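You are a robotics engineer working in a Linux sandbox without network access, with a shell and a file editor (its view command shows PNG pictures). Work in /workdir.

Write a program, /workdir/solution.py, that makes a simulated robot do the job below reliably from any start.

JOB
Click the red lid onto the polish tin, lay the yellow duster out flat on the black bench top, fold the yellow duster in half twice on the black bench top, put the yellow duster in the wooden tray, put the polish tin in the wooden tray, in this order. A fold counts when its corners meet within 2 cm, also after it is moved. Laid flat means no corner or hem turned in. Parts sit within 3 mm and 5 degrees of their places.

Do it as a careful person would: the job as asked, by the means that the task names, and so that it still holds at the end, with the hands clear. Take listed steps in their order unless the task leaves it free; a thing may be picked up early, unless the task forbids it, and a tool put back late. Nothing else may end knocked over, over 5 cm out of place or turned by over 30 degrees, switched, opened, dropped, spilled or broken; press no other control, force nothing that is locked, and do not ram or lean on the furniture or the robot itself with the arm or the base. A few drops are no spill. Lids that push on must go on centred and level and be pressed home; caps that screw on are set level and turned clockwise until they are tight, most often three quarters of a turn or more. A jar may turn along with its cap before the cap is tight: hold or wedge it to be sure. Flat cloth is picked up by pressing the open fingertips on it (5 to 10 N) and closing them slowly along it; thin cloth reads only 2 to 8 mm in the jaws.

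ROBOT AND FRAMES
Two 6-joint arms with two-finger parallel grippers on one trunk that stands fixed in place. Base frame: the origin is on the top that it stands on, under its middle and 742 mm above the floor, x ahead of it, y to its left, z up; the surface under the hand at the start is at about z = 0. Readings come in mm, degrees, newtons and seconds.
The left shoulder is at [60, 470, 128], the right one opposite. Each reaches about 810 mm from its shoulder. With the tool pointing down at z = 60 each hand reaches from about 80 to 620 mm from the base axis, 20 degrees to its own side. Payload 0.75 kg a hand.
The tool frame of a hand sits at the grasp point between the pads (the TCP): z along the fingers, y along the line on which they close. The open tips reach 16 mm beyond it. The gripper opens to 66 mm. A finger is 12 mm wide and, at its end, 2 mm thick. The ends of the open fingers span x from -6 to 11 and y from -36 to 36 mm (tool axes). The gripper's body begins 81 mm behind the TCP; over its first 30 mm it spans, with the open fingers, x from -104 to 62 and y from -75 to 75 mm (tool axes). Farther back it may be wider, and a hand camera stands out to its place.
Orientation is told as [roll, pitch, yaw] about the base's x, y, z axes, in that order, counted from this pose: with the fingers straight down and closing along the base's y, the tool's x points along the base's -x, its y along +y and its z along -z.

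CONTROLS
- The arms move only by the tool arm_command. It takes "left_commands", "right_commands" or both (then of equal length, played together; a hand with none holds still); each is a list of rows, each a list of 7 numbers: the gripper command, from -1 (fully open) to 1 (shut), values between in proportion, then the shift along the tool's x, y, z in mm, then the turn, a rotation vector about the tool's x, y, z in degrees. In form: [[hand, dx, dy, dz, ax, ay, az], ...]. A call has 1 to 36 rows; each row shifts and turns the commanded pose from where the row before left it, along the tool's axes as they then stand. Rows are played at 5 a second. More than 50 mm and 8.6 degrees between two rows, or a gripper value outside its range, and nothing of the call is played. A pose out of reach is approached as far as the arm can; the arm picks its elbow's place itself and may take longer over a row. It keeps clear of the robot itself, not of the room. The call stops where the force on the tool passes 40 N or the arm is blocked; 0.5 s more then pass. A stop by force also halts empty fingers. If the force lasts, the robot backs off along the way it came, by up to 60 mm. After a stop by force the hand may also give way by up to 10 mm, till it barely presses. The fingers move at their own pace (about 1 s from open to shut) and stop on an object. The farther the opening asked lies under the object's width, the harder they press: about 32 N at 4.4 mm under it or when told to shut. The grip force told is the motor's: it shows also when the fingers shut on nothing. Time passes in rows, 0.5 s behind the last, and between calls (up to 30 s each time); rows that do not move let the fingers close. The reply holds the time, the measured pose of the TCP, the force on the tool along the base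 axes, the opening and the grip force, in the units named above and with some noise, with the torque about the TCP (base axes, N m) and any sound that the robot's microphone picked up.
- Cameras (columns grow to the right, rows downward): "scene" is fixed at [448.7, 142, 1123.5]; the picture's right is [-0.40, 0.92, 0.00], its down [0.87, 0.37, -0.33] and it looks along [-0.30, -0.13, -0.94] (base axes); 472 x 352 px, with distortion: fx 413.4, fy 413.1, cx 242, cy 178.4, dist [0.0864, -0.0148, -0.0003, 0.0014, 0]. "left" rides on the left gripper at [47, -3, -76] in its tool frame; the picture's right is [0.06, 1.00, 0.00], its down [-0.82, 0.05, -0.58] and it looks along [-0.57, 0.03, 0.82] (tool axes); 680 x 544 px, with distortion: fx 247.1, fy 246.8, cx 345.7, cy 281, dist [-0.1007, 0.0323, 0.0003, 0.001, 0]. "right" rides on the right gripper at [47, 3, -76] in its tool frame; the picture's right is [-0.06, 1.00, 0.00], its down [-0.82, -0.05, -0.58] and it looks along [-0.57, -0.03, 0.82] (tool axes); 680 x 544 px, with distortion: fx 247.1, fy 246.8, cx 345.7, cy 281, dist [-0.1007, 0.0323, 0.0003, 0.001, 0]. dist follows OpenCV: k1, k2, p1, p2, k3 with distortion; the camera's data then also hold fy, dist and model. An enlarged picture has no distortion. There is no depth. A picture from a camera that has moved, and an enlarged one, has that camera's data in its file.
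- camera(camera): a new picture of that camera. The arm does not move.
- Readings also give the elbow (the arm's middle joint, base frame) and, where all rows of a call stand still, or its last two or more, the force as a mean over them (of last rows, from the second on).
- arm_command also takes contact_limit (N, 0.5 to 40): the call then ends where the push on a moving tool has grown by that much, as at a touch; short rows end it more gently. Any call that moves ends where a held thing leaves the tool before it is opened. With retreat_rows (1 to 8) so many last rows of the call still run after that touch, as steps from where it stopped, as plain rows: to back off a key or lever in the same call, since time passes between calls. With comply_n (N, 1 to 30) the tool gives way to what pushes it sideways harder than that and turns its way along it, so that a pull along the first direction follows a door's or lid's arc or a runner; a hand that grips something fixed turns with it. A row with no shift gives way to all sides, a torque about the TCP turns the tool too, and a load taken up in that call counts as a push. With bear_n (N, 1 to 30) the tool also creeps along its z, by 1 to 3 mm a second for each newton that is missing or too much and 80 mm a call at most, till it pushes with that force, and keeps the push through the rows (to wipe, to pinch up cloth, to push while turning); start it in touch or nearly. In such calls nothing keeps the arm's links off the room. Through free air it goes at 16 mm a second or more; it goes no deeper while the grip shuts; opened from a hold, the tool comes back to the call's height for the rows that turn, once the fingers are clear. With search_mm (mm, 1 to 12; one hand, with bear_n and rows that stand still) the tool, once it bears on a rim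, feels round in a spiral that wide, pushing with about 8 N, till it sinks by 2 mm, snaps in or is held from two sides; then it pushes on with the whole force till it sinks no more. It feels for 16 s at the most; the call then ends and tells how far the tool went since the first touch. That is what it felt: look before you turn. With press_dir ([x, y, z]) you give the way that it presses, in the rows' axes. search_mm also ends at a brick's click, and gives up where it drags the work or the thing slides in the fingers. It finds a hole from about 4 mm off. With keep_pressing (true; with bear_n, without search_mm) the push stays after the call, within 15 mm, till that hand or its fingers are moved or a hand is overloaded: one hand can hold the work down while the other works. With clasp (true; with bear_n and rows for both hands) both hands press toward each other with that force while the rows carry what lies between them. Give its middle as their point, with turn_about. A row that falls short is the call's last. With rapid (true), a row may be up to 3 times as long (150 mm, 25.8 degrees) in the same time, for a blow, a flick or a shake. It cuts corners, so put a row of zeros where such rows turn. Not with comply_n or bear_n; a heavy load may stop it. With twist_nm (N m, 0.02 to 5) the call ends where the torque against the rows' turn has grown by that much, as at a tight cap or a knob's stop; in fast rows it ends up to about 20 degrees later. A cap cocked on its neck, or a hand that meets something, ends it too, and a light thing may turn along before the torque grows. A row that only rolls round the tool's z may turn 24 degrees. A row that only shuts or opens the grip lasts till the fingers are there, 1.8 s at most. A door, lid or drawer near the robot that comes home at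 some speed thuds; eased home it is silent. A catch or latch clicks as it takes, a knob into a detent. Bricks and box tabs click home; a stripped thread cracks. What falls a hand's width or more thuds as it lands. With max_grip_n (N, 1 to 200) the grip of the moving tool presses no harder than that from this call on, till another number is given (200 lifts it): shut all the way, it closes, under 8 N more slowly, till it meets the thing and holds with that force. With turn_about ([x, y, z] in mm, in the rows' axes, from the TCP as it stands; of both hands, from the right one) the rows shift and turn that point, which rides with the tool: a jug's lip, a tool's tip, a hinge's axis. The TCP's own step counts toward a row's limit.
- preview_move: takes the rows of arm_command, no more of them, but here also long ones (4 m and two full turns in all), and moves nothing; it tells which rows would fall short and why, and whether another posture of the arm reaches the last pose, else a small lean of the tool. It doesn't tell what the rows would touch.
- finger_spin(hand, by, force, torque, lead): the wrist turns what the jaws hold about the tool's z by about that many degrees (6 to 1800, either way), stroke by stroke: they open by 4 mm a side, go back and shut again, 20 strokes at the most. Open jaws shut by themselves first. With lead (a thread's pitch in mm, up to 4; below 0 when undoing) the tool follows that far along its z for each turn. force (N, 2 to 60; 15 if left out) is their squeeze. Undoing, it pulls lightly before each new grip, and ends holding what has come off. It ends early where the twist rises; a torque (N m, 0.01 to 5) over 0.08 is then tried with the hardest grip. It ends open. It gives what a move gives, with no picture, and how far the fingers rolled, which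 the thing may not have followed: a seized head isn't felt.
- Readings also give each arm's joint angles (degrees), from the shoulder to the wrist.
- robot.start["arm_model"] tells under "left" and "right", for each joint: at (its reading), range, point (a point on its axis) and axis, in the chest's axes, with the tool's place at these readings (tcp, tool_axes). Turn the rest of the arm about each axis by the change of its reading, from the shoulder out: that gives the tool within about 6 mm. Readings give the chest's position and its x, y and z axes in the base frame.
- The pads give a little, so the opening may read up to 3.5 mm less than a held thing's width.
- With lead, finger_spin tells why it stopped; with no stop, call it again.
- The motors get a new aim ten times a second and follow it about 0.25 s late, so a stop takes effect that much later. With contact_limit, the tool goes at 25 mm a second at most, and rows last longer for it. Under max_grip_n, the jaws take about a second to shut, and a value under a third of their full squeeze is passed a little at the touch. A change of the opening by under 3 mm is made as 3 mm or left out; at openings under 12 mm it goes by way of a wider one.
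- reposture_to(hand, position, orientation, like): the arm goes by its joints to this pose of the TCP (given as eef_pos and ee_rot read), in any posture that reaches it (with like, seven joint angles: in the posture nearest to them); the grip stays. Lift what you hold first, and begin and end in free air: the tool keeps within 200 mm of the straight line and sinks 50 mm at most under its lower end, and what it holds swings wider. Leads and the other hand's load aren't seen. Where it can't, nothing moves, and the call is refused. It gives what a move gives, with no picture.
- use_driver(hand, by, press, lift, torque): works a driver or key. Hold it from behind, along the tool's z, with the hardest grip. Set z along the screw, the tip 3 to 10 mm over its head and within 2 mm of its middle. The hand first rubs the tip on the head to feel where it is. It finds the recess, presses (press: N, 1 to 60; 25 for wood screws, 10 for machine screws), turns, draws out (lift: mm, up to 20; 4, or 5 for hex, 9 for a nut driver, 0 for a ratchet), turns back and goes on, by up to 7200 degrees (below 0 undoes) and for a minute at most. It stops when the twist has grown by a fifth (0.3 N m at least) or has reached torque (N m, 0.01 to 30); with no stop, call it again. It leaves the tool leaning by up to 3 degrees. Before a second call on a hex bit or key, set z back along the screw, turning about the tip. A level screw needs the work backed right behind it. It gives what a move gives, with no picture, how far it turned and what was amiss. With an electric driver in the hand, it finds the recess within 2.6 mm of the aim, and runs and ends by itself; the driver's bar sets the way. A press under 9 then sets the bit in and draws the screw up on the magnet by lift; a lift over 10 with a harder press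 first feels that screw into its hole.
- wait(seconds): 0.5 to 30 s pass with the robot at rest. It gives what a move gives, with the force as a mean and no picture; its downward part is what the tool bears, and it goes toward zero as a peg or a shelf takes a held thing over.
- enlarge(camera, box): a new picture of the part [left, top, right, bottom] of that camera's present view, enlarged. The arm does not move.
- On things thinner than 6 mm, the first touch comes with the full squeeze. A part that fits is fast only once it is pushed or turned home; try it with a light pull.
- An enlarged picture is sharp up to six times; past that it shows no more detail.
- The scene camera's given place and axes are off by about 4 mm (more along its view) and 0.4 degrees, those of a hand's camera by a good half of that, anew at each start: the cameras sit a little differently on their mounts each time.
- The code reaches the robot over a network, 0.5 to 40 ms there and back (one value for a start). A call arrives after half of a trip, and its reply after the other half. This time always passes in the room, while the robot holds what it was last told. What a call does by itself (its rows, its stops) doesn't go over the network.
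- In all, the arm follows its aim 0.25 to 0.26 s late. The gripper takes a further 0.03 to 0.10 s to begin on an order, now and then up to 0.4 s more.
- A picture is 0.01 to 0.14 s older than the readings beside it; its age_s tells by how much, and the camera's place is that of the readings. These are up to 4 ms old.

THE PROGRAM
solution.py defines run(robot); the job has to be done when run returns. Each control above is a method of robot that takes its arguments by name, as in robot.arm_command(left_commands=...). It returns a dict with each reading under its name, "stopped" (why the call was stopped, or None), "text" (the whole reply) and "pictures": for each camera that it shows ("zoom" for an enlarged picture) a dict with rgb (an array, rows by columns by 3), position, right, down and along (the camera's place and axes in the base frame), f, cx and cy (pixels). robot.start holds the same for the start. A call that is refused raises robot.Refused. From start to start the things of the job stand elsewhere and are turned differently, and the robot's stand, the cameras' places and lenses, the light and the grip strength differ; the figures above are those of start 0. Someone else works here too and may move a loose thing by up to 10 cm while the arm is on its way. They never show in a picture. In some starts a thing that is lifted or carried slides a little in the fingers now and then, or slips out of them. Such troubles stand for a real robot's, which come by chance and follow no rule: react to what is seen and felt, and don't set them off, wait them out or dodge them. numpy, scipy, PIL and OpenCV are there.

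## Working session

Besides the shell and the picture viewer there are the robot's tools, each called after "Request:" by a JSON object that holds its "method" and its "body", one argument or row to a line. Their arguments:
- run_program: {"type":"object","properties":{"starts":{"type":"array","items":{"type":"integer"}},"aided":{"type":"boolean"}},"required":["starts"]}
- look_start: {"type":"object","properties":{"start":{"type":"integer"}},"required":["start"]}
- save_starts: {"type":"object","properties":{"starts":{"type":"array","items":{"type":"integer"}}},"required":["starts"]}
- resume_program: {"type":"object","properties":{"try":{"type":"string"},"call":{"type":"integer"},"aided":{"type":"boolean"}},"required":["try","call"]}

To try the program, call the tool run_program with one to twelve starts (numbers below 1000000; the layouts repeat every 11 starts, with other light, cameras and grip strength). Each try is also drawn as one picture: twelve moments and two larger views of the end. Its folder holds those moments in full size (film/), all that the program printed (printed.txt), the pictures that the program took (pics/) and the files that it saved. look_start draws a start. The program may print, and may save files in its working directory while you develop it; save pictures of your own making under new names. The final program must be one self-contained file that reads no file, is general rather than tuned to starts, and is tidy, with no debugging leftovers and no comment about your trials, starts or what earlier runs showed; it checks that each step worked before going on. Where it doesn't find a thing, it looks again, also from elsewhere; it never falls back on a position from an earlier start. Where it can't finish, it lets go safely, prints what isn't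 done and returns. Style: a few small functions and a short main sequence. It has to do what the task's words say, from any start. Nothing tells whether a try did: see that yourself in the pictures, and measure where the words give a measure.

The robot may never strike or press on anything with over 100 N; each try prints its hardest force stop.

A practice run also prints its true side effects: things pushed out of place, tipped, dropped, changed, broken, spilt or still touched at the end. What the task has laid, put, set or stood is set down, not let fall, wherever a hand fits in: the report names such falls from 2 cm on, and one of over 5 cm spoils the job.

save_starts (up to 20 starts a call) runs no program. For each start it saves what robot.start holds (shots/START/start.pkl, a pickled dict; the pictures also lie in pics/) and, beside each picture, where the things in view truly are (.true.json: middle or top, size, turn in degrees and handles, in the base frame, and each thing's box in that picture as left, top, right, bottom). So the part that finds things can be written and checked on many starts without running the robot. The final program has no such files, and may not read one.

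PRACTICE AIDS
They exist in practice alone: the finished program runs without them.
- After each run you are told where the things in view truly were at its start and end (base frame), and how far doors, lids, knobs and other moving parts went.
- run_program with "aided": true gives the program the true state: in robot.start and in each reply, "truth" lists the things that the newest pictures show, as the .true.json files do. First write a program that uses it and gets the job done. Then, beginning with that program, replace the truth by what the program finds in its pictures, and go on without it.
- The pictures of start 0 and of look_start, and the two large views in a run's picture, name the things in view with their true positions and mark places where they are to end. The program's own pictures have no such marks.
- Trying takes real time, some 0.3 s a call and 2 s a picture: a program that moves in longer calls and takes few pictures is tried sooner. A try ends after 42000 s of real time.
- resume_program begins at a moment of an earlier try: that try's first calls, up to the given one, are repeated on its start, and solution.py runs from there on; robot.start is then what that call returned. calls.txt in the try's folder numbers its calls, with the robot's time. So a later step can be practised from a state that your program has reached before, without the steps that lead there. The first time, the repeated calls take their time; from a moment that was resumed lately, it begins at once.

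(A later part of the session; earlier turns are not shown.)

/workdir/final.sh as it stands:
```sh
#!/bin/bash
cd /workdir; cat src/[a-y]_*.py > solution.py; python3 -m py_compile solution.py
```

```bash
cd /workdir; sed -E 's/cover=.*frame=(\[[^]]*\])/\1/' runs/079_start314/log.txt | cut -c1-320
```

```text
T 1798871461.8124256
   front 408.25
   duster LIE 1 t=271 [316.3 157.6] [[121, -6, 7], [116, -1, 1], [430, -3, -7], [430, -3, -4]] open 0.52 top 9.0 pairs 9 all 314 xy 314
> turn_over t=271 . 0
   plan {'left': (45, -12, [45, 33], array([419.2, -25.6,  -2. ]), array([153.6, -22.9,  38. ]), 0), 'right': (45, -12, [23, 23], array([ 419.2, -140.8,   -2. ]), array([ 153.4, -138.1,   38. ]), 0)}
> take_by_faces t=271 1.7
   duster shut t=283 goal [[411.2, -25.6, 3.0], [411.2, -140.8, 3.0]] tips [[412.7, -26.4, 13.3], [411.0, -140.8, 10.9]] w=[2.2, 2.6] [[124, -5, 7], [118, 0, 1], [426, -5, 22], [429, -7, 26]] open 0.51 top 27.0 pairs 10 all 312 xy 311
< take_by_faces True
   duster down t=289 goal [[142.7, -22.8, 18.0], [142.4, -138.0, 18.0]] tips [[147.6, -24.2, 23.2], [143.9, -137.8, 19.8]] w=[2.6, 2.6] [[118, -7, 11], [112, -2, 1], [146, -7, 42], [144, -8, 43]] open 0.26 top 43.0 pairs 13 all 53 xy 34
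   duster settled goal [[142.7, -22.8, 18.0], [142.4, -138.0, 18.0]] tips [[145.7, -25.0, 21.2], [144.0, -138.0, 18.6]] [[118, -7, 11], [112, -2, 1], [144, -8, 40], [142, -9, 42]] open 0.26 top 42.0 pairs 13 all 51 xy 33
< turn_over True
   duster LIE 2 t=296 [159.2 162.8] [[96, -1, 5], [93, 1, 1], [99, 3, 7], [92, 0, 8]] open 0.27 top 14.0 pairs 8 all 9 xy 8
> pat t=296 . [-1. -0. -0.] 0
   duster LIE 3 t=312 [159.3 162.9] [[96, -1, 5], [93, 1, 1], [99, 3, 6], [92, 0, 8]] open 0.27 top 14.0 pairs 8 all 8 xy 8
> put_in_tray t=312 .
   tray [ 74. 222.   0.] 0 [73.0, 220.0, 14.0]
> slide t=312 right [178.  -65.6   0. ] [354.2  30.    0. ] -96.99745275243984
   slid, off by [-3.   2.2  0. ]
< slide True
   duster LIE 4 t=330 [162.6 161.1] [[427, 105, 1], [427, 109, -9], [431, 102, 2], [429, 109, 4]] open 0.27 top 14.0 pairs 11 all 14 xy 8
   tray [ 74. 222.   0.] 0 [73.0, 220.0, 14.0]
> carry_by_faces t=330 . 0
   plan {'left': (45, -20, [25, 23], array([419.2,  80.2,  -2. ]), array([159.3, 255.1,  29. ]), 167), 'right': (45, -20, [33, 33], array([419.2, -32.2,  -2. ]), array([133. , 145.7,  29. ]), 167)}
> take_by_faces t=330 3.3
   duster shut t=345 goal [[411.2, 80.2, 3.0], [411.2, -32.2, 3.0]] tips [[410.0, 78.3, 13.9], [409.6, -32.4, 12.1]] w=[4.1, 4.8] [[422, 101, 21], [425, 105, 21], [427, 96, 30], [424, 105, 27]] open 0.26 top 30.0 pairs 10 all 13 xy 9
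< take_by_faces True
   duster hang w=[4.1, 4.8] [[27, 313, 189], [30, 315, 190], [24, 308, 197], [26, 316, 194]] open 0.07 top 197.0 pairs 9 all 12 xy 9
   duster down t=355 goal [[170.9, 252.4, 23.0], [144.7, 143.0, 23.0]] tips [[166.1, 252.7, 21.4], [142.3, 142.5, 20.4]] w=[4.1, 4.8] [[177, 273, 33], [181, 276, 34], [176, 268, 42], [177, 276, 39]] open 0.24 top 42.0 pairs 9 all 12 xy 9
   duster LIE 5 t=361 [164.  159.3] [[196, 270, 11], [199, 273, 7], [198, 267, 13], [198, 273, 14]] open 0.26 top 21.0 pairs 6 all 9 xy 6
   tray [ 74. 222.   0.] 0 [75.0, 218.0, 14.0]
> lies_smooth t=361 .
< lies_smooth True
> pat t=361 . [ 1.  -0.2  0. ] 6.0
   duster LIE 6 t=375 [164.2 158.6] [[195, 272, 10], [198, 275, 7], [197, 269, 13], [197, 276, 13]] open 0.26 top 21.0 pairs 7 all 9 xy 7
< put_in_tray True
T 1798871734.9739158
```

```bash
cd /workdir && ./final.sh && wc -l solution.py && python3 -c "import ast;ast.parse(open('solution.py').read())" && head -60 solution.py && grep -n "PATIENCE" solution.py
```

```text
1863 solution.py
"""Close the polish tin, lay the duster out, fold it twice and put both in the tray.

Lengths are in mm, angles in degrees and places in the base frame, with the bench top at z = 0.
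A pose is a pair (point, rotation matrix) of a hand's tool.
"""
from collections import namedtuple
from itertools import count, permutations, product

import cv2
import numpy as np
from scipy.ndimage import gaussian_filter1d, maximum_filter1d
from scipy.optimize import least_squares
from scipy.spatial.transform import Rotation

HANDS = ("left", "right")
SHOULDER = {"left": np.array([60.0, 470, 128]), "right": np.array([60.0, -470, 128])}
UPPER_ARM, FOREARM, TOOL = np.array([60.0, 0, 300]), np.array([0.0, 0, 300]), 200.0
JOINT_LOW, JOINT_HIGH = (-165, -95, 36, -165, -95, -160), (165, 66, 168, 165, 118, 160)
X, Y, Z = np.eye(3)
FINGERS_DOWN = np.diag([-1.0, 1, -1])
FLANGE = np.array([[0.0, 0, 1], [0, 1, 0], [-1, 0, 0]])
TIP = 16.0  # the fingertips reach this far beyond the tool point
WIDEST = 66.0
BODY = np.array([(x, y, z) for x in (-104, -62, -20, 20, 62) for y in (-75, -38, 0, 38, 75) for z in (-81, -130)], float)


class Trouble(Exception):
    """A step cannot be finished."""


# ---------------------------------------------------------------- geometry

def vec(*values):
    return np.array(values, float)


def norm(v):
    return np.linalg.norm(v, axis=-1)


def unit(v):
    return v / norm(v)[..., None]


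def at(point, z):
    """The point's place on the bench, at height z."""
    return vec(point[0], point[1], z)


def turn(rotation_vector):
    return cv2.Rodrigues(np.radians(np.asarray(rotation_vector, float)))[0]


def turn_between(a, b):
    """Rotation vector from orientation a to b, in the axes of a."""
    return Rotation.from_matrix(a.T @ b).as_rotvec(degrees=True)


def bearing(v):
    return np.degrees(np.arctan2(v[1], v[0]))
1161:PATIENCE = 3600.0  # after so many seconds the duster is not laid out any more
1382:        if number and clear_of_tray and is_flat(points, np.interp(PATIENCE - rig.reading["time_s"], (100, 500), (8, 0))):
1384:        if rig.reading["time_s"] > PATIENCE:
```

Request:
{"method": "run_program", "body": {
  "starts": [327,328,329,330,331,332,333,334,335,336,337]
}}

```text
start 327: the program crashed; ended at 1121 s after 1044 calls; force stops 2, the hardest at 47 N; side effects: po cloth on the floor; picture: runs/080_start327/film.png
truly, at the start (base frame, mm): polish tin middle [338.0, -382.0, 18.0], turned -163.0 degrees; polish tin lid middle [314.0, -189.0, 7.0], turned -130.0 degrees; yellow duster middle [-141.0, -80.0, 25.0], its own corners [[-93.0, -109.0, 1.0], [-103.0, 23.0, 2.0], [-108.0, -115.0, 35.0], [-178.0, -186.0, 1.0]], 20% lying open; black bench top top [90.0, 0.0, 0.0], turned 90.0 degrees; wooden tray top [132.0, 213.0, 6.0], turned 95.0 degrees; wooden tray middle [132.0, 213.0, 14.0], turned 95.0 degrees
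truly, at the end (base frame, mm): polish tin middle [279.0, -538.0, 18.0], turned 174.0 degrees; polish tin lid middle [279.0, -538.0, 33.0], turned -179.0 degrees; yellow duster middle [427.0, -106.0, -728.0], its own corners [[411.0, 75.0, -736.0], [348.0, -166.0, -718.0], [347.0, -260.0, -739.0], [562.0, -68.0, -739.0]], 39% lying open; black bench top top [90.0, 0.0, 0.0], turned 90.0 degrees; wooden tray top [243.0, 2.0, 6.0], turned 123.0 degrees; wooden tray middle [243.0, 2.0, 14.0], turned 123.0 degrees
Traceback (most recent call last):
  File "solution.py", line 1858, in run
    left[0][1](rig)
    ~~~~~~~~~~^^^^^
  File "solution.py", line 1834, in pack_duster
    packet = fold_twice(rig, lay_out(rig))
                             ~~~~~~~^^^^^
  File "solution.py", line 1400, in lay_out
    before, held = held, draw_out(rig, points, held, pinch, misses // 2)
                         ~~~~~~~~^^^^^^^^^^^^^^^^^^^^^^^^^^^^^^^^^^^^^^^
  File "solution.py", line 1200, in draw_out
    return fetch(rig, points, 6)
  File "solution.py", line 1171, in fetch
    spot = min(spots, key=lambda spot: abs(spot[0] - 230) + 0.3 * abs(spot[1] - 200 * s) + 5 * max(0, 150 - norm(spot + 25 * X)))
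ValueError: min() iterable argument is empty

start 328: the program ran to its end; ended at 720 s after 510 calls; force stops 0; side effects: none; picture: runs/080_start328/film.png
truly, at the start (base frame, mm): polish tin middle [309.0, -303.0, 18.0], turned 141.0 degrees; polish tin lid middle [295.0, -422.0, 7.0], turned -18.0 degrees; yellow duster middle [-132.0, -77.0, 25.0], its own corners [[-83.0, -110.0, 1.0], [-99.0, 26.0, 2.0], [-110.0, -138.0, 14.0], [-179.0, -189.0, 1.0]], 20% lying open; black bench top top [90.0, 0.0, 0.0], turned 90.0 degrees; wooden tray top [206.0, 222.0, 6.0], turned 104.0 degrees; wooden tray middle [206.0, 222.0, 14.0], turned 104.0 degrees
truly, at the end (base frame, mm): polish tin middle [294.0, 293.0, 24.0], turned -168.0 degrees; polish tin lid middle [294.0, 293.0, 39.0], turned 55.0 degrees; yellow duster middle [191.0, 219.0, 10.0], its own corners [[242.0, 310.0, 15.0], [237.0, 311.0, 13.0], [239.0, 315.0, 10.0], [239.0, 314.0, 8.0]], 27% lying open; black bench top top [90.0, 0.0, 0.0], turned 90.0 degrees; wooden tray top [206.0, 222.0, 6.0], turned 104.0 degrees; wooden tray middle [206.0, 222.0, 14.0], turned 104.0 degrees

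start 329: the program ran to its end; ended at 647 s after 438 calls; force stops 0; side effects: po cloth on the floor; picture: runs/080_start329/film.png
truly, at the start (base frame, mm): polish tin middle [343.0, -267.0, 18.0], turned 96.0 degrees; polish tin lid middle [268.0, -511.0, 7.0], turned 130.0 degrees; yellow duster middle [-189.0, -143.0, 22.0], its own corners [[-142.0, -154.0, 1.0], [-171.0, -23.0, 1.0], [-146.0, -175.0, 12.0], [-155.0, -261.0, 1.0]], 23% lying open; black bench top top [90.0, -100.0, 0.0], turned 90.0 degrees; wooden tray top [189.0, 247.0, 6.0], turned 99.0 degrees; wooden tray middle [189.0, 247.0, 14.0], turned 99.0 degrees
truly, at the end (base frame, mm): polish tin middle [276.0, -543.0, 18.0], turned 62.0 degrees; polish tin lid middle [276.0, -543.0, 33.0], turned 146.0 degrees; black bench top top [90.0, -100.0, 0.0], turned 90.0 degrees
Stopped, as the duster is nowhere to be seen: the duster is not folded and in the tray; the tin is not in the tray

start 330: the program ran to its end; ended at 643 s after 471 calls; force stops 0; side effects: none; picture: runs/080_start330/film.png
truly, at the start (base frame, mm): polish tin middle [277.0, -281.0, 18.0], turned 155.0 degrees; polish tin lid middle [351.0, -390.0, 7.0], turned 147.0 degrees; yellow duster middle [-152.0, -170.0, 23.0], its own corners [[-108.0, -198.0, 1.0], [-106.0, -56.0, 2.0], [-104.0, -203.0, 45.0], [-201.0, -278.0, 1.0]], 23% lying open; black bench top top [90.0, -100.0, 0.0], turned 90.0 degrees; wooden tray top [218.0, 224.0, 6.0], turned 96.0 degrees; wooden tray middle [218.0, 224.0, 14.0], turned 96.0 degrees
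truly, at the end (base frame, mm): polish tin middle [325.0, 281.0, 24.0], turned -167.0 degrees; polish tin lid middle [325.0, 281.0, 39.0], turned -148.0 degrees; yellow duster middle [196.0, 225.0, 10.0], its own corners [[259.0, 312.0, 14.0], [259.0, 307.0, 9.0], [260.0, 307.0, 7.0], [260.0, 307.0, 18.0]], 27% lying open; black bench top top [90.0, -100.0, 0.0], turned 90.0 degrees; wooden tray top [218.0, 224.0, 6.0], turned 96.0 degrees; wooden tray middle [218.0, 224.0, 14.0], turned 96.0 degrees

start 331: the program ran to its end; ended at 904 s after 648 calls; force stops 0; side effects: none; picture: runs/080_start331/film.png
truly, at the start (base frame, mm): polish tin middle [333.0, -314.0, 18.0], turned 115.0 degrees; polish tin lid middle [255.0, -461.0, 7.0], turned 87.0 degrees; yellow duster middle [-141.0, -60.0, 23.0], its own corners [[-80.0, -84.0, 1.0], [-99.0, 50.0, 2.0], [-107.0, -101.0, 10.0], [-190.0, -172.0, 1.0]], 22% lying open; black bench top top [90.0, 0.0, 0.0], turned 90.0 degrees; wooden tray top [145.0, 232.0, 6.0], turned 97.0 degrees; wooden tray middle [145.0, 232.0, 14.0], turned 97.0 degrees
truly, at the end (base frame, mm): polish tin middle [45.0, 178.0, 24.0], turned 161.0 degrees; polish tin lid middle [45.0, 178.0, 39.0], turned 169.0 degrees; yellow duster middle [185.0, 237.0, 10.0], its own corners [[237.0, 330.0, 9.0], [237.0, 325.0, 16.0], [238.0, 327.0, 7.0], [227.0, 311.0, 8.0]], 26% lying open; black bench top top [90.0, 0.0, 0.0], turned 90.0 degrees; wooden tray top [145.0, 232.0, 6.0], turned 97.0 degrees; wooden tray middle [145.0, 232.0, 14.0], turned 97.0 degrees

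start 332: the program ran to its end; ended at 477 s after 372 calls; force stops 0; side effects: none; picture: runs/080_start332/film.png
truly, at the start (base frame, mm): polish tin middle [290.0, -128.0, 18.0], turned 77.0 degrees; polish tin lid middle [280.0, -232.0, 7.0], turned 141.0 degrees; yellow duster middle [-142.0, -60.0, 20.0], its own corners [[-95.0, -93.0, 1.0], [-82.0, 40.0, 2.0], [-134.0, -115.0, 33.0], [-145.0, -173.0, 1.0]], 24% lying open; black bench top top [90.0, 0.0, 0.0], turned 90.0 degrees; wooden tray top [203.0, 213.0, 6.0], turned 86.0 degrees; wooden tray middle [203.0, 213.0, 14.0], turned 86.0 degrees
truly, at the end (base frame, mm): polish tin middle [312.0, 253.0, 24.0], turned 108.0 degrees; polish tin lid middle [312.0, 253.0, 39.0], turned 179.0 degrees; yellow duster middle [194.0, 222.0, 10.0], its own corners [[271.0, 289.0, 8.0], [271.0, 297.0, 10.0], [272.0, 292.0, 13.0], [270.0, 291.0, 7.0]], 26% lying open; black bench top top [90.0, 0.0, 0.0], turned 90.0 degrees; wooden tray top [203.0, 213.0, 6.0], turned 86.0 degrees; wooden tray middle [203.0, 213.0, 14.0], turned 86.0 degrees

start 333: the program ran to its end; ended at 732 s after 533 calls; force stops 1, the hardest at 45 N; side effects: none; picture: runs/080_start333/film.png
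truly, at the start (base frame, mm): polish tin middle [287.0, -219.0, 18.0], turned -111.0 degrees; polish tin lid middle [325.0, -465.0, 7.0], turned -121.0 degrees; yellow duster middle [-170.0, -111.0, 25.0], its own corners [[-115.0, -114.0, 1.0], [-190.0, -9.0, 2.0], [-115.0, -147.0, 24.0], [-171.0, -222.0, 1.0]], 18% lying open; black bench top top [90.0, -100.0, 0.0], turned 90.0 degrees; wooden tray top [78.0, 219.0, 6.0], turned 95.0 degrees; wooden tray middle [78.0, 219.0, 14.0], turned 95.0 degrees
truly, at the end (base frame, mm): polish tin middle [-31.0, 261.0, 24.0], turned -72.0 degrees; polish tin lid middle [-31.0, 261.0, 39.0], turned -36.0 degrees; yellow duster middle [113.0, 220.0, 10.0], its own corners [[193.0, 286.0, 15.0], [191.0, 283.0, 12.0], [193.0, 288.0, 9.0], [193.0, 288.0, 7.0]], 27% lying open; black bench top top [90.0, -100.0, 0.0], turned 90.0 degrees; wooden tray top [78.0, 219.0, 6.0], turned 95.0 degrees; wooden tray middle [78.0, 219.0, 14.0], turned 95.0 degrees

start 334: the program ran to its end; ended at 649 s after 462 calls; force stops 0; side effects: none; picture: runs/080_start334/film.png
truly, at the start (base frame, mm): polish tin middle [315.0, -193.0, 18.0], turned 44.0 degrees; polish tin lid middle [216.0, -525.0, 7.0], turned -7.0 degrees; yellow duster middle [-140.0, -101.0, 24.0], its own corners [[-86.0, -123.0, 1.0], [-107.0, 2.0, 2.0], [-109.0, -140.0, 25.0], [-179.0, -208.0, 1.0]], 19% lying open; black bench top top [90.0, -100.0, 0.0], turned 90.0 degrees; wooden tray top [213.0, 179.0, 6.0], turned 85.0 degrees; wooden tray middle [213.0, 179.0, 14.0], turned 85.0 degrees
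truly, at the end (base frame, mm): polish tin middle [319.0, 219.0, 24.0], turned 83.0 degrees; polish tin lid middle [319.0, 219.0, 39.0], turned 97.0 degrees; yellow duster middle [187.0, 185.0, 11.0], its own corners [[263.0, 257.0, 18.0], [260.0, 252.0, 14.0], [259.0, 259.0, 14.0], [261.0, 252.0, 21.0]], 25% lying open; black bench top top [90.0, -100.0, 0.0], turned 90.0 degrees; wooden tray top [213.0, 179.0, 6.0], turned 85.0 degrees; wooden tray middle [213.0, 179.0, 14.0], turned 85.0 degrees

start 335: the program ran to its end; ended at 633 s after 473 calls; force stops 0; side effects: none; picture: runs/080_start335/film.png
truly, at the start (base frame, mm): polish tin middle [343.0, -540.0, 18.0], turned 112.0 degrees; polish tin lid middle [269.0, -383.0, 7.0], turned -113.0 degrees; yellow duster middle [-134.0, -170.0, 24.0], its own corners [[-75.0, -199.0, 1.0], [-100.0, -77.0, 2.0], [-114.0, -216.0, 42.0], [-145.0, -284.0, 1.0]], 21% lying open; black bench top top [90.0, -100.0, 0.0], turned 90.0 degrees; wooden tray top [188.0, 238.0, 6.0], turned 107.0 degrees; wooden tray middle [188.0, 238.0, 14.0], turned 107.0 degrees
truly, at the end (base frame, mm): polish tin middle [285.0, 316.0, 24.0], turned -167.0 degrees; polish tin lid middle [285.0, 316.0, 39.0], turned -69.0 degrees; yellow duster middle [178.0, 223.0, 10.0], its own corners [[218.0, 320.0, 11.0], [219.0, 316.0, 17.0], [218.0, 321.0, 14.0], [219.0, 318.0, 12.0]], 27% lying open; black bench top top [90.0, -100.0, 0.0], turned 90.0 degrees; wooden tray top [188.0, 238.0, 6.0], turned 107.0 degrees; wooden tray middle [188.0, 238.0, 14.0], turned 107.0 degrees

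start 336: the program ran to its end; ended at 1121 s after 813 calls; force stops 0; side effects: none; picture: runs/080_start336/film.png
truly, at the start (base frame, mm): polish tin middle [251.0, -212.0, 18.0], turned 167.0 degrees; polish tin lid middle [300.0, -333.0, 7.0], turned -88.0 degrees; yellow duster middle [-196.0, -110.0, 25.0], its own corners [[-164.0, -148.0, 1.0], [-145.0, -19.0, 2.0], [-147.0, -115.0, 59.0], [-212.0, -218.0, 7.0]], 18% lying open; black bench top top [90.0, -100.0, 0.0], turned 90.0 degrees; wooden tray top [73.0, 220.0, 6.0], turned 91.0 degrees
truly, at the end (base frame, mm): polish tin lid middle [-15.0, 253.0, 39.0], turned -35.0 degrees; yellow duster middle [123.0, 202.0, 10.0], its own corners [[206.0, 264.0, 7.0], [206.0, 264.0, 9.0], [207.0, 268.0, 10.0], [205.0, 263.0, 18.0]], 26% lying open; black bench top top [90.0, -100.0, 0.0], turned 90.0 degrees; wooden tray top [90.0, 209.0, 6.0], turned 93.0 degrees; wooden tray middle [90.0, 209.0, 14.0], turned 93.0 degrees

start 337: the program ran to its end; ended at 3604 s after 2570 calls; force stops 0; side effects: none; picture: runs/080_start337/film.png
truly, at the start (base frame, mm): polish tin middle [100.0, 133.0, 18.0], turned 92.0 degrees; polish tin lid middle [64.0, 254.0, 7.0], turned 35.0 degrees; yellow duster middle [487.0, 30.0, 22.0], its own corners [[431.0, 61.0, 1.0], [433.0, -67.0, 2.0], [540.0, 110.0, 29.0], [514.0, 144.0, 1.0]], 23% lying open; black bench top top [260.0, -50.0, 0.0], turned -90.0 degrees; wooden tray top [235.0, -248.0, 6.0], turned -97.0 degrees; wooden tray middle [235.0, -248.0, 14.0], turned -97.0 degrees
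truly, at the end (base frame, mm): polish tin middle [277.0, 540.0, 18.0], turned -172.0 degrees; polish tin lid middle [277.0, 540.0, 33.0], turned 124.0 degrees; yellow duster middle [207.0, 156.0, 2.0], its own corners [[69.0, -21.0, 1.0], [69.0, 266.0, 1.0], [341.0, 322.0, 1.0], [365.0, 31.0, 19.0]], 97% lying open; black bench top top [260.0, -50.0, 0.0], turned -90.0 degrees; wooden tray top [235.0, -248.0, 6.0], turned -97.0 degrees; wooden tray middle [235.0, -248.0, 14.0], turned -97.0 degrees
Stopped, as the time for laying the duster out is up: the duster is not folded and in the tray; the tin is not in the tray
```

```bash
cd /workdir && ls runs/080_start327 runs/080_start329 && cat runs/080_start327/printed.txt | tail -5; ls runs/080_start327/pics | wc -l; ls runs/080_start329/pics | wc -l; cat dev/zooms.py; cat src/i_flatten.py
```

```text
runs/080_start327:
calls.txt
film
film.png
pics
printed.txt
solution.py

runs/080_start329:
calls.txt
film
film.png
pics
printed.txt
solution.py
  File "solution.py", line 1200, in draw_out
    return fetch(rig, points, 6)
  File "solution.py", line 1171, in fetch
    spot = min(spots, key=lambda spot: abs(spot[0] - 230) + 0.3 * abs(spot[1] - 200 * s) + 5 * max(0, 150 - norm(spot + 25 * X)))
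ValueError: min() iterable argument is empty
582
224
import glob,cv2,numpy as np,sys
out,cols,w=sys.argv[1],int(sys.argv[2]),int(sys.argv[3]); tiles=[]
for spec in sys.argv[4:]:
    d,a,b=spec.split(':')
    z=sorted(glob.glob(f'runs/{d}/pics/*_zoom.png'),key=lambda p:int(p.split('/')[-1].split('_')[0]))
    for p in z[int(a):int(b) if b else None]:
        im=cv2.imread(p); im=cv2.resize(im,(w,int(w*im.shape[0]/im.shape[1])),interpolation=cv2.INTER_AREA); h=int(w*0.75)
        t=np.zeros((h,w,3),np.uint8); t[:min(h,im.shape[0])]=im[:h]
        cv2.putText(t,d[-3:]+' '+p.split('/')[-1][:-9],(5,20),0,0.6,(0,0,255),2); tiles.append(t)
while len(tiles)%cols: tiles.append(tiles[0]*0)
cv2.imwrite(out,np.vstack([np.hstack(tiles[i:i+cols]) for i in range(0,len(tiles),cols)]))


# ---------------------------------------------------------------- laying the duster out

PATIENCE = 3600.0  # after so many seconds the duster is not laid out any more
LEANS = sorted(range(-48, 49, 6), key=abs)
Pull = namedtuple("Pull", "pose way")  # shut fingers press in a pose and are drawn along a way


def fetch(rig, points, height):
    """Grab the heap where it is nearest to the free bench and draw it out there. Where the hand has left it."""
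    hand, s = rig.near, side(rig.near)
    inner = min(20, 0.2 * np.sqrt(area(points)))
    spots = [spot for spot in Map(points.mean(0), 200, 5).places.reshape(-1, 3) if depth(points, spot) > inner]
    spot = min(spots, key=lambda spot: abs(spot[0] - 230) + 0.3 * abs(spot[1] - 200 * s) + 5 * max(0, 150 - norm(spot + 25 * X)))
    yaw, toward = (0, -140 * s) if spot[0] < 30 else (outward(hand, spot),) * 2
    pose = first(pose for lean in range(24, 60, 4) for pose in [tipped(at(spot, height), aim(yaw, lean, toward))] if reachable(hand, *pose))
    if pose is None:
        raise Trouble("the duster is out of reach")
    porch = vec(np.clip(spot[0], 80, 400), 230 * s, 220), aim(bearing(-pose[1][:, 0]))
    rig.swing({hand: porch})
    rig.move({hand: [backed(pose, 130)]})
    if undisturbed(rig):
        rig.move({hand: [pose]}, pace=25)
        rig.grip([hand], 0)
    rig.move({hand: [backed(pose, 130), raised(porch, 110)]}, pace=35)
    if rig.opening[hand] == 0 and holds_cloth(rig, hand):
        trail(rig, hand, vec(240, 400 * s, 380), vec(240, 10 * s, 0))
    return vec(240, 10 * s, 0)


def draw_out(rig, points, held, pinch, skip):
    """Hang the duster from a corner, or else from the tip farthest from where it was last held. Where the hand has left it."""
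    hand, s = rig.near, side(rig.near)
    found, likeness = kinks(points)
    worth = norm(points[found] - held) * (0.3 + likeness) * (bends(points, 16)[found] > 0)
    poses = (reaching(hand, spot, yaw, (yaw, yaw + 180), range(0, 48, 2))
             for tip in points[found[np.roll(np.argsort(-worth), -skip)]]
             for closing in bearing(points[norm(points - tip) < 45].mean(0) - tip) + vec(0, 45, -45)
             for spot in [pinch_spot(points, tip, closing, pinch.opening, 2)] if spot is not None
             for yaw in yaws_for(hand, spot, closing)[:1])
    pose = first(poses)
    if pose is None:
        return fetch(rig, points, 6)
    hover(rig, {hand: pose}, pinch.opening)
    if not pinch_up(rig, {hand: pose}, pinch):
        return held
    trail(rig, hand, vec(135, -10 * s, 425), vec(360, 410 * s, 0))
    return vec(360, 410 * s, 0)


def sheet_drape(rig, edge, way, overhang):
    """How the duster is lifted by an edge and laid down along a way.

    Backward its tail is drawn up over the bench's front. Forward the held corners may be let go beyond it, where they hang out.
    """
    outside = unit(np.cross(edge.b - edge.a, Z))
    head, drag = (BACK, 70) if way[0] < 0 else (BACK + SIDE + overhang, 24 + overhang)
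    touch = vec(head, (LANE + edge.length / 2) * side(rig.near), 0) - (SIDE + drag) * way
    return Drape((edge.a + edge.b) / 2, outside, wrap(bearing(way) - bearing(outside)), touch, SIDE, drag)


def choices(rig, points, laid, repeats):
    """Each edge with each way of laying it down and their worth, the best first.

    A short edge that was held last is seldom a hem, and a turned-in hem stays in as long as it runs along the way.
    Only a duster that is nearly open and held by a true side keeps enough weight on the bench to hang over its front.
    """
    found, nearly = [], cover(points) > 0.78
    for edge in flawed_sides(points) if cover(points) > 0.97 else edges(points):
        for way, weight in ((-X, 0.3 if nearly else 1.0), (X, 1.0)):
            drape = sheet_drape(rig, edge, way, OVERHANG * (nearly and edge.worth > 0.3))
            weight *= np.interp(edge.length, (270, 300), (0.35, 0.8)) if drape.facing @ laid > 0.85 else 1
            weight *= 0.75 ** repeats if abs(drape.twist) < 45 else 1
            found += [(edge.worth * weight, edge, drape)] * int(abs(drape.twist) < 125)
    return sorted(found, key=lambda choice: -choice[0])


def awkward(plan):
    """Whether a hand would have to pinch leaning at the back of the bench, where its hold is least sure."""
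    point, rot = plan.pinch
    return point[0] < 155 and rot[2, 2] > -0.945


def plan_sheet(rig, points, edge, drape, opening, margin):
    """The plans of both hands, which close along the corners' diagonals where they can; None if that is out of reach."""
    ends = sorted((edge.a, edge.b), key=lambda end: side(rig.near) * (turn(drape.twist * Z) @ end)[1])
    plans = {}
    for hand, end in zip((rig.far, rig.near), ends):
        options = (plan_hand(hand, drape, spot, closing, yaw, opening, 1 + (edge.length - norm(edge.b - edge.a)) / 2)
                   for slant in (45, 65, 90, -45, 0)
                   for closing in [bearing(drape.facing) + slant * np.sign(np.cross(drape.facing, end - drape.middle)[2])]
                   for spot in [pinch_spot(points, points[norm(points - end).argmin()], closing, opening, margin)] if spot is not None
                   for yaw in yaws_for(hand, spot, closing))
        plans[hand] = first(options, awkward)
        if plans[hand] is None:
            return None
    return plans, drape


def slidable(start, end):
    """Whether a fingertip can be pressed down at one spot and slid to another."""
    return start[0] < FRONT and not any(x < FOOT[0] and abs(y) > FOOT[1] for x, y, _ in np.linspace(start, end, 20))


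def pull_in(hand, poses, way, fence):
    """The pull along a way from the first of the poses that leaves the hand room for it."""
    return first(Pull((point, rot), way) for point, rot in poses
                 if all(has_room(p, rot, fence) and reachable(hand, p, rot) for p in (point, point + way, point - 60 * rot[:, 2])))


def pull(hand, points, tip, way, fence):
    """The pull in which the shut fingers draw a tip of the outline along a way; None if they cannot."""
    spot = tip + 10 * unit(points[norm(points - tip) < 16].mean(0) - tip)
    poses = (touching(spot, aim(yaw, lean)) for lean in LEANS for yaw in outward(hand, spot + way) + vec(0, 45, -45, 90, -90))
    return pull_in(hand, poses, way, fence) if slidable(spot, spot + way) else None


def corner_pull(hand, points, corner, fence):
    """The pull that draws a wrinkled corner out to its place."""
    if corner.sharp and norm(corner.place - corner.tip) < 55:
        return pull(hand, points, corner.tip, corner.place - corner.tip + 8 * corner.out, fence)
    return None


def corner_stroke(hand, points, corner, fence):
    """The pull in which one fingertip holds the cloth down while the other irons a curled corner outward.

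    This is for the front corners: those at the back are mostly turned under, and would only be creased.
    """
    spot, roll = corner.place - max(57, 2 * corner.short + 14) * corner.out, turn(ROCK / 2 * np.cross(corner.out, Z))
    poses = (touching(spot, roll @ aim(yaw, lean)) for lean in LEANS for yaw in yaws_for(hand, spot, bearing(corner.out)))
    return pull_in(hand, poses, WIDEST / 2 * corner.out, fence) if corner.out[0] > 0.3 and corner.short < 54 and corner.place[0] < FRONT + 12 else None


def mendings(points, mend, least):
    """For each hand, what mends the worst corner on its side that has at least such a flaw."""
    square, found = whole_square(points), {}
    middle = np.mean([corner.place for corner in square], 0)
    for corner in sorted(square, key=flaw):
        hand = "left" if corner.out[1] > 0 else "right"
        if flaw(corner) > least and (option := mend(hand, points, corner, (middle, side(hand) * Y))):
            found[hand] = option
    return found


def tail_pulls(rig, points):
    """The pulls on the rear corners that bring the duster back from over the bench's front, and square to it."""
    tips = {hand: points[(points @ (side(hand) * Y - X)).argmax()] for hand in HANDS}
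    span, middle, s = tips["left"] - tips["right"], sum(tips.values()) / 2, side(rig.near)
    spread = 3 + (norm(span) - span[1]) / 2
    inward = -s * max(0, s * tips[rig.near][1] + spread + 8 - FOOT[1])
    found = {hand: pull(hand, points, tip, vec(BACK - 10 - tip[0], inward + spread * side(hand), 0), (middle, side(hand) * Y)) for hand, tip in tips.items()}
    if span[1] < 170 or abs(span[0]) > 0.45 * span[1] or not all(found.values()):
        tips = {rig.near: points[points[:, 0].argmin()]}
        found = {hand: pull(hand, points, tip, vec(max(BACK - 10 - tip[0], -110), 0, 0), None) for hand, tip in tips.items()}
    return found if all(found.values()) and max(tip[0] for tip in tips.values()) > BACK + 6 else {}


def press_on(rig, pulls):
    """Set the shut fingers on the duster where their pulls begin. True if it still lay there."""
    hover(rig, {hand: pose for hand, (pose, _) in pulls.items()}, 0.0, 1.5)
    there = undisturbed(rig)
    if there:
        rig.move({hand: [raised(pose, 2)] for hand, (pose, _) in pulls.items()}, pace=8)
    return there


def tug(rig, pulls):
    """Press the shut fingers on the duster and draw them along the bench."""
    if press_on(rig, pulls):
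        shares = np.r_[0, 0, 0, np.linspace(0, 1, 4 + int(max(norm(way) for _, way in pulls.values()) / 12)), 1]
        rig.nudge({hand: [(point + share * way, rot) for share in shares] for hand, ((point, rot), way) in pulls.items()}, **pressing(rig, pulls, 4))
    rig.lift(pulls, 60)


def iron(rig, pulls):
    """Press the shut fingers on the duster and spread them, so that the outer one of each hand sweeps along its way."""
    if press_on(rig, pulls):
        press = pressing(rig, pulls, 4)
        rig.grip(pulls, 0, 5, keep_pressing=True, **press)
        for before, after in ((0, WIDEST / 2), (WIDEST / 2, WIDEST)):
            slide_fingers(rig, {hand: -unit(way) for hand, (_, way) in pulls.items()}, before, after, {**press, "keep_pressing": True})
    rig.lift(pulls, 60)


def bring_over(rig, points):
    """Pinch the duster where it lies on the tray's side, and draw it out on the free bench."""
    hand, s = rig.far, side(rig.near)
    spots = Map(points.mean(0), 80, 8).places.reshape(-1, 3)
    spot = max(spots, key=lambda spot: depth(points, spot))
    pose = reaching(hand, at(spot, FLOOR), outward(hand, spot))
    if pose is None:
        raise Trouble("the duster is out of reach")
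    hover(rig, {hand: raised(pose, 30)}, 56, 6)
    if undisturbed(rig) and pinch_up(rig, {hand: pose}, Pinch(56, 12)):
        trail(rig, hand, vec(260, -30 * s, 340), vec(260, 170 * s, 0))


def touch_up(rig, points, done):
    """Do on the bench what the duster needs before it is judged, and note it among what is `done` since it was lifted. True if there was something."""
    if done.count("tail") < 1 + (cover(points) > 0.7) and points[:, 0].max() > FRONT + 7 and (pulls := tail_pulls(rig, points)):
        tug(rig, pulls)
        done.append("tail")
        return True
    square = whole_square(points) if cover(points) > 0.9 else []
    mendable = all(corner.sharp or corner.out[0] > 0 for corner in square)
    for name, mend, least, act in (("ears", corner_stroke, 20, iron), ("wrinkles", corner_pull, 10, tug),
                                   ("curls", corner_stroke, 11, iron), ("last wrinkles", corner_pull, 12, tug)):
        if square and name not in done and (mendable or act is iron) and (pulls := mendings(points, mend, least)):
            act(rig, pulls)
            done.append(name)
            return True
    return False


def lay_out(rig):
    """Hang the duster from ever better tips and edges till it lies flat. Its outline."""
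    held, laid, drawn, misses, repeats, done = np.zeros(3), np.zeros(3), False, 0, 0, []
    for number in count():
        points = survey(rig)
        if number and touch_up(rig, points, done):
            continue
        done = []
        clear_of_tray = (points[:, 1] * side(rig.far)).max() < 15
        if number and clear_of_tray and is_flat(points, np.interp(PATIENCE - rig.reading["time_s"], (100, 500), (8, 0))):
            return points
        if rig.reading["time_s"] > PATIENCE:
            raise Trouble("the time for laying the duster out is up")
        if rig.front and points[:, 0].min() > rig.front:
            raise Trouble("the duster has fallen off the bench")
        if points[:, 1].mean() * side(rig.far) > 60:
            bring_over(rig, points)
            continue
        if not 60 < points[:, 0].mean() < 400:
            held, laid, drawn = fetch(rig, survey(rig, 20), 15 - 4 * (number % 3)), np.zeros(3), False
            continue
        pinch = Pinch(48 + 3 * (misses % 4), 11 + 2 * (misses % 3), thinnest=EMPTY if misses else 1.65)
        least = 0.03 if drawn or cover(points) > 0.6 else 0.3 if cover(points) > 0.33 else np.inf
        plans = (plan_sheet(rig, points, edge, drape, pinch.opening, 5 + 2 * (misses % 4))
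                 for worth, edge, drape in choices(rig, points, laid, repeats)[misses // 3:][:8] if worth > least)
        found = first(plans, lambda option: misses and any(map(awkward, option[0].values())))
        if found is None:
            before, held = held, draw_out(rig, points, held, pinch, misses // 2)
            laid, drawn, misses, repeats = np.zeros(3), held is not before, (misses + 1) * (held is before), 0
        elif lift_and_lay(rig, found[0], pinch):
            laid = turn(found[1].twist * Z) @ found[1].facing
            held, drawn, misses, repeats = found[1].touch + SIDE * laid, False, 0, (repeats + 1) * (abs(found[1].twist) < 45)
        else:
            misses += 1
```

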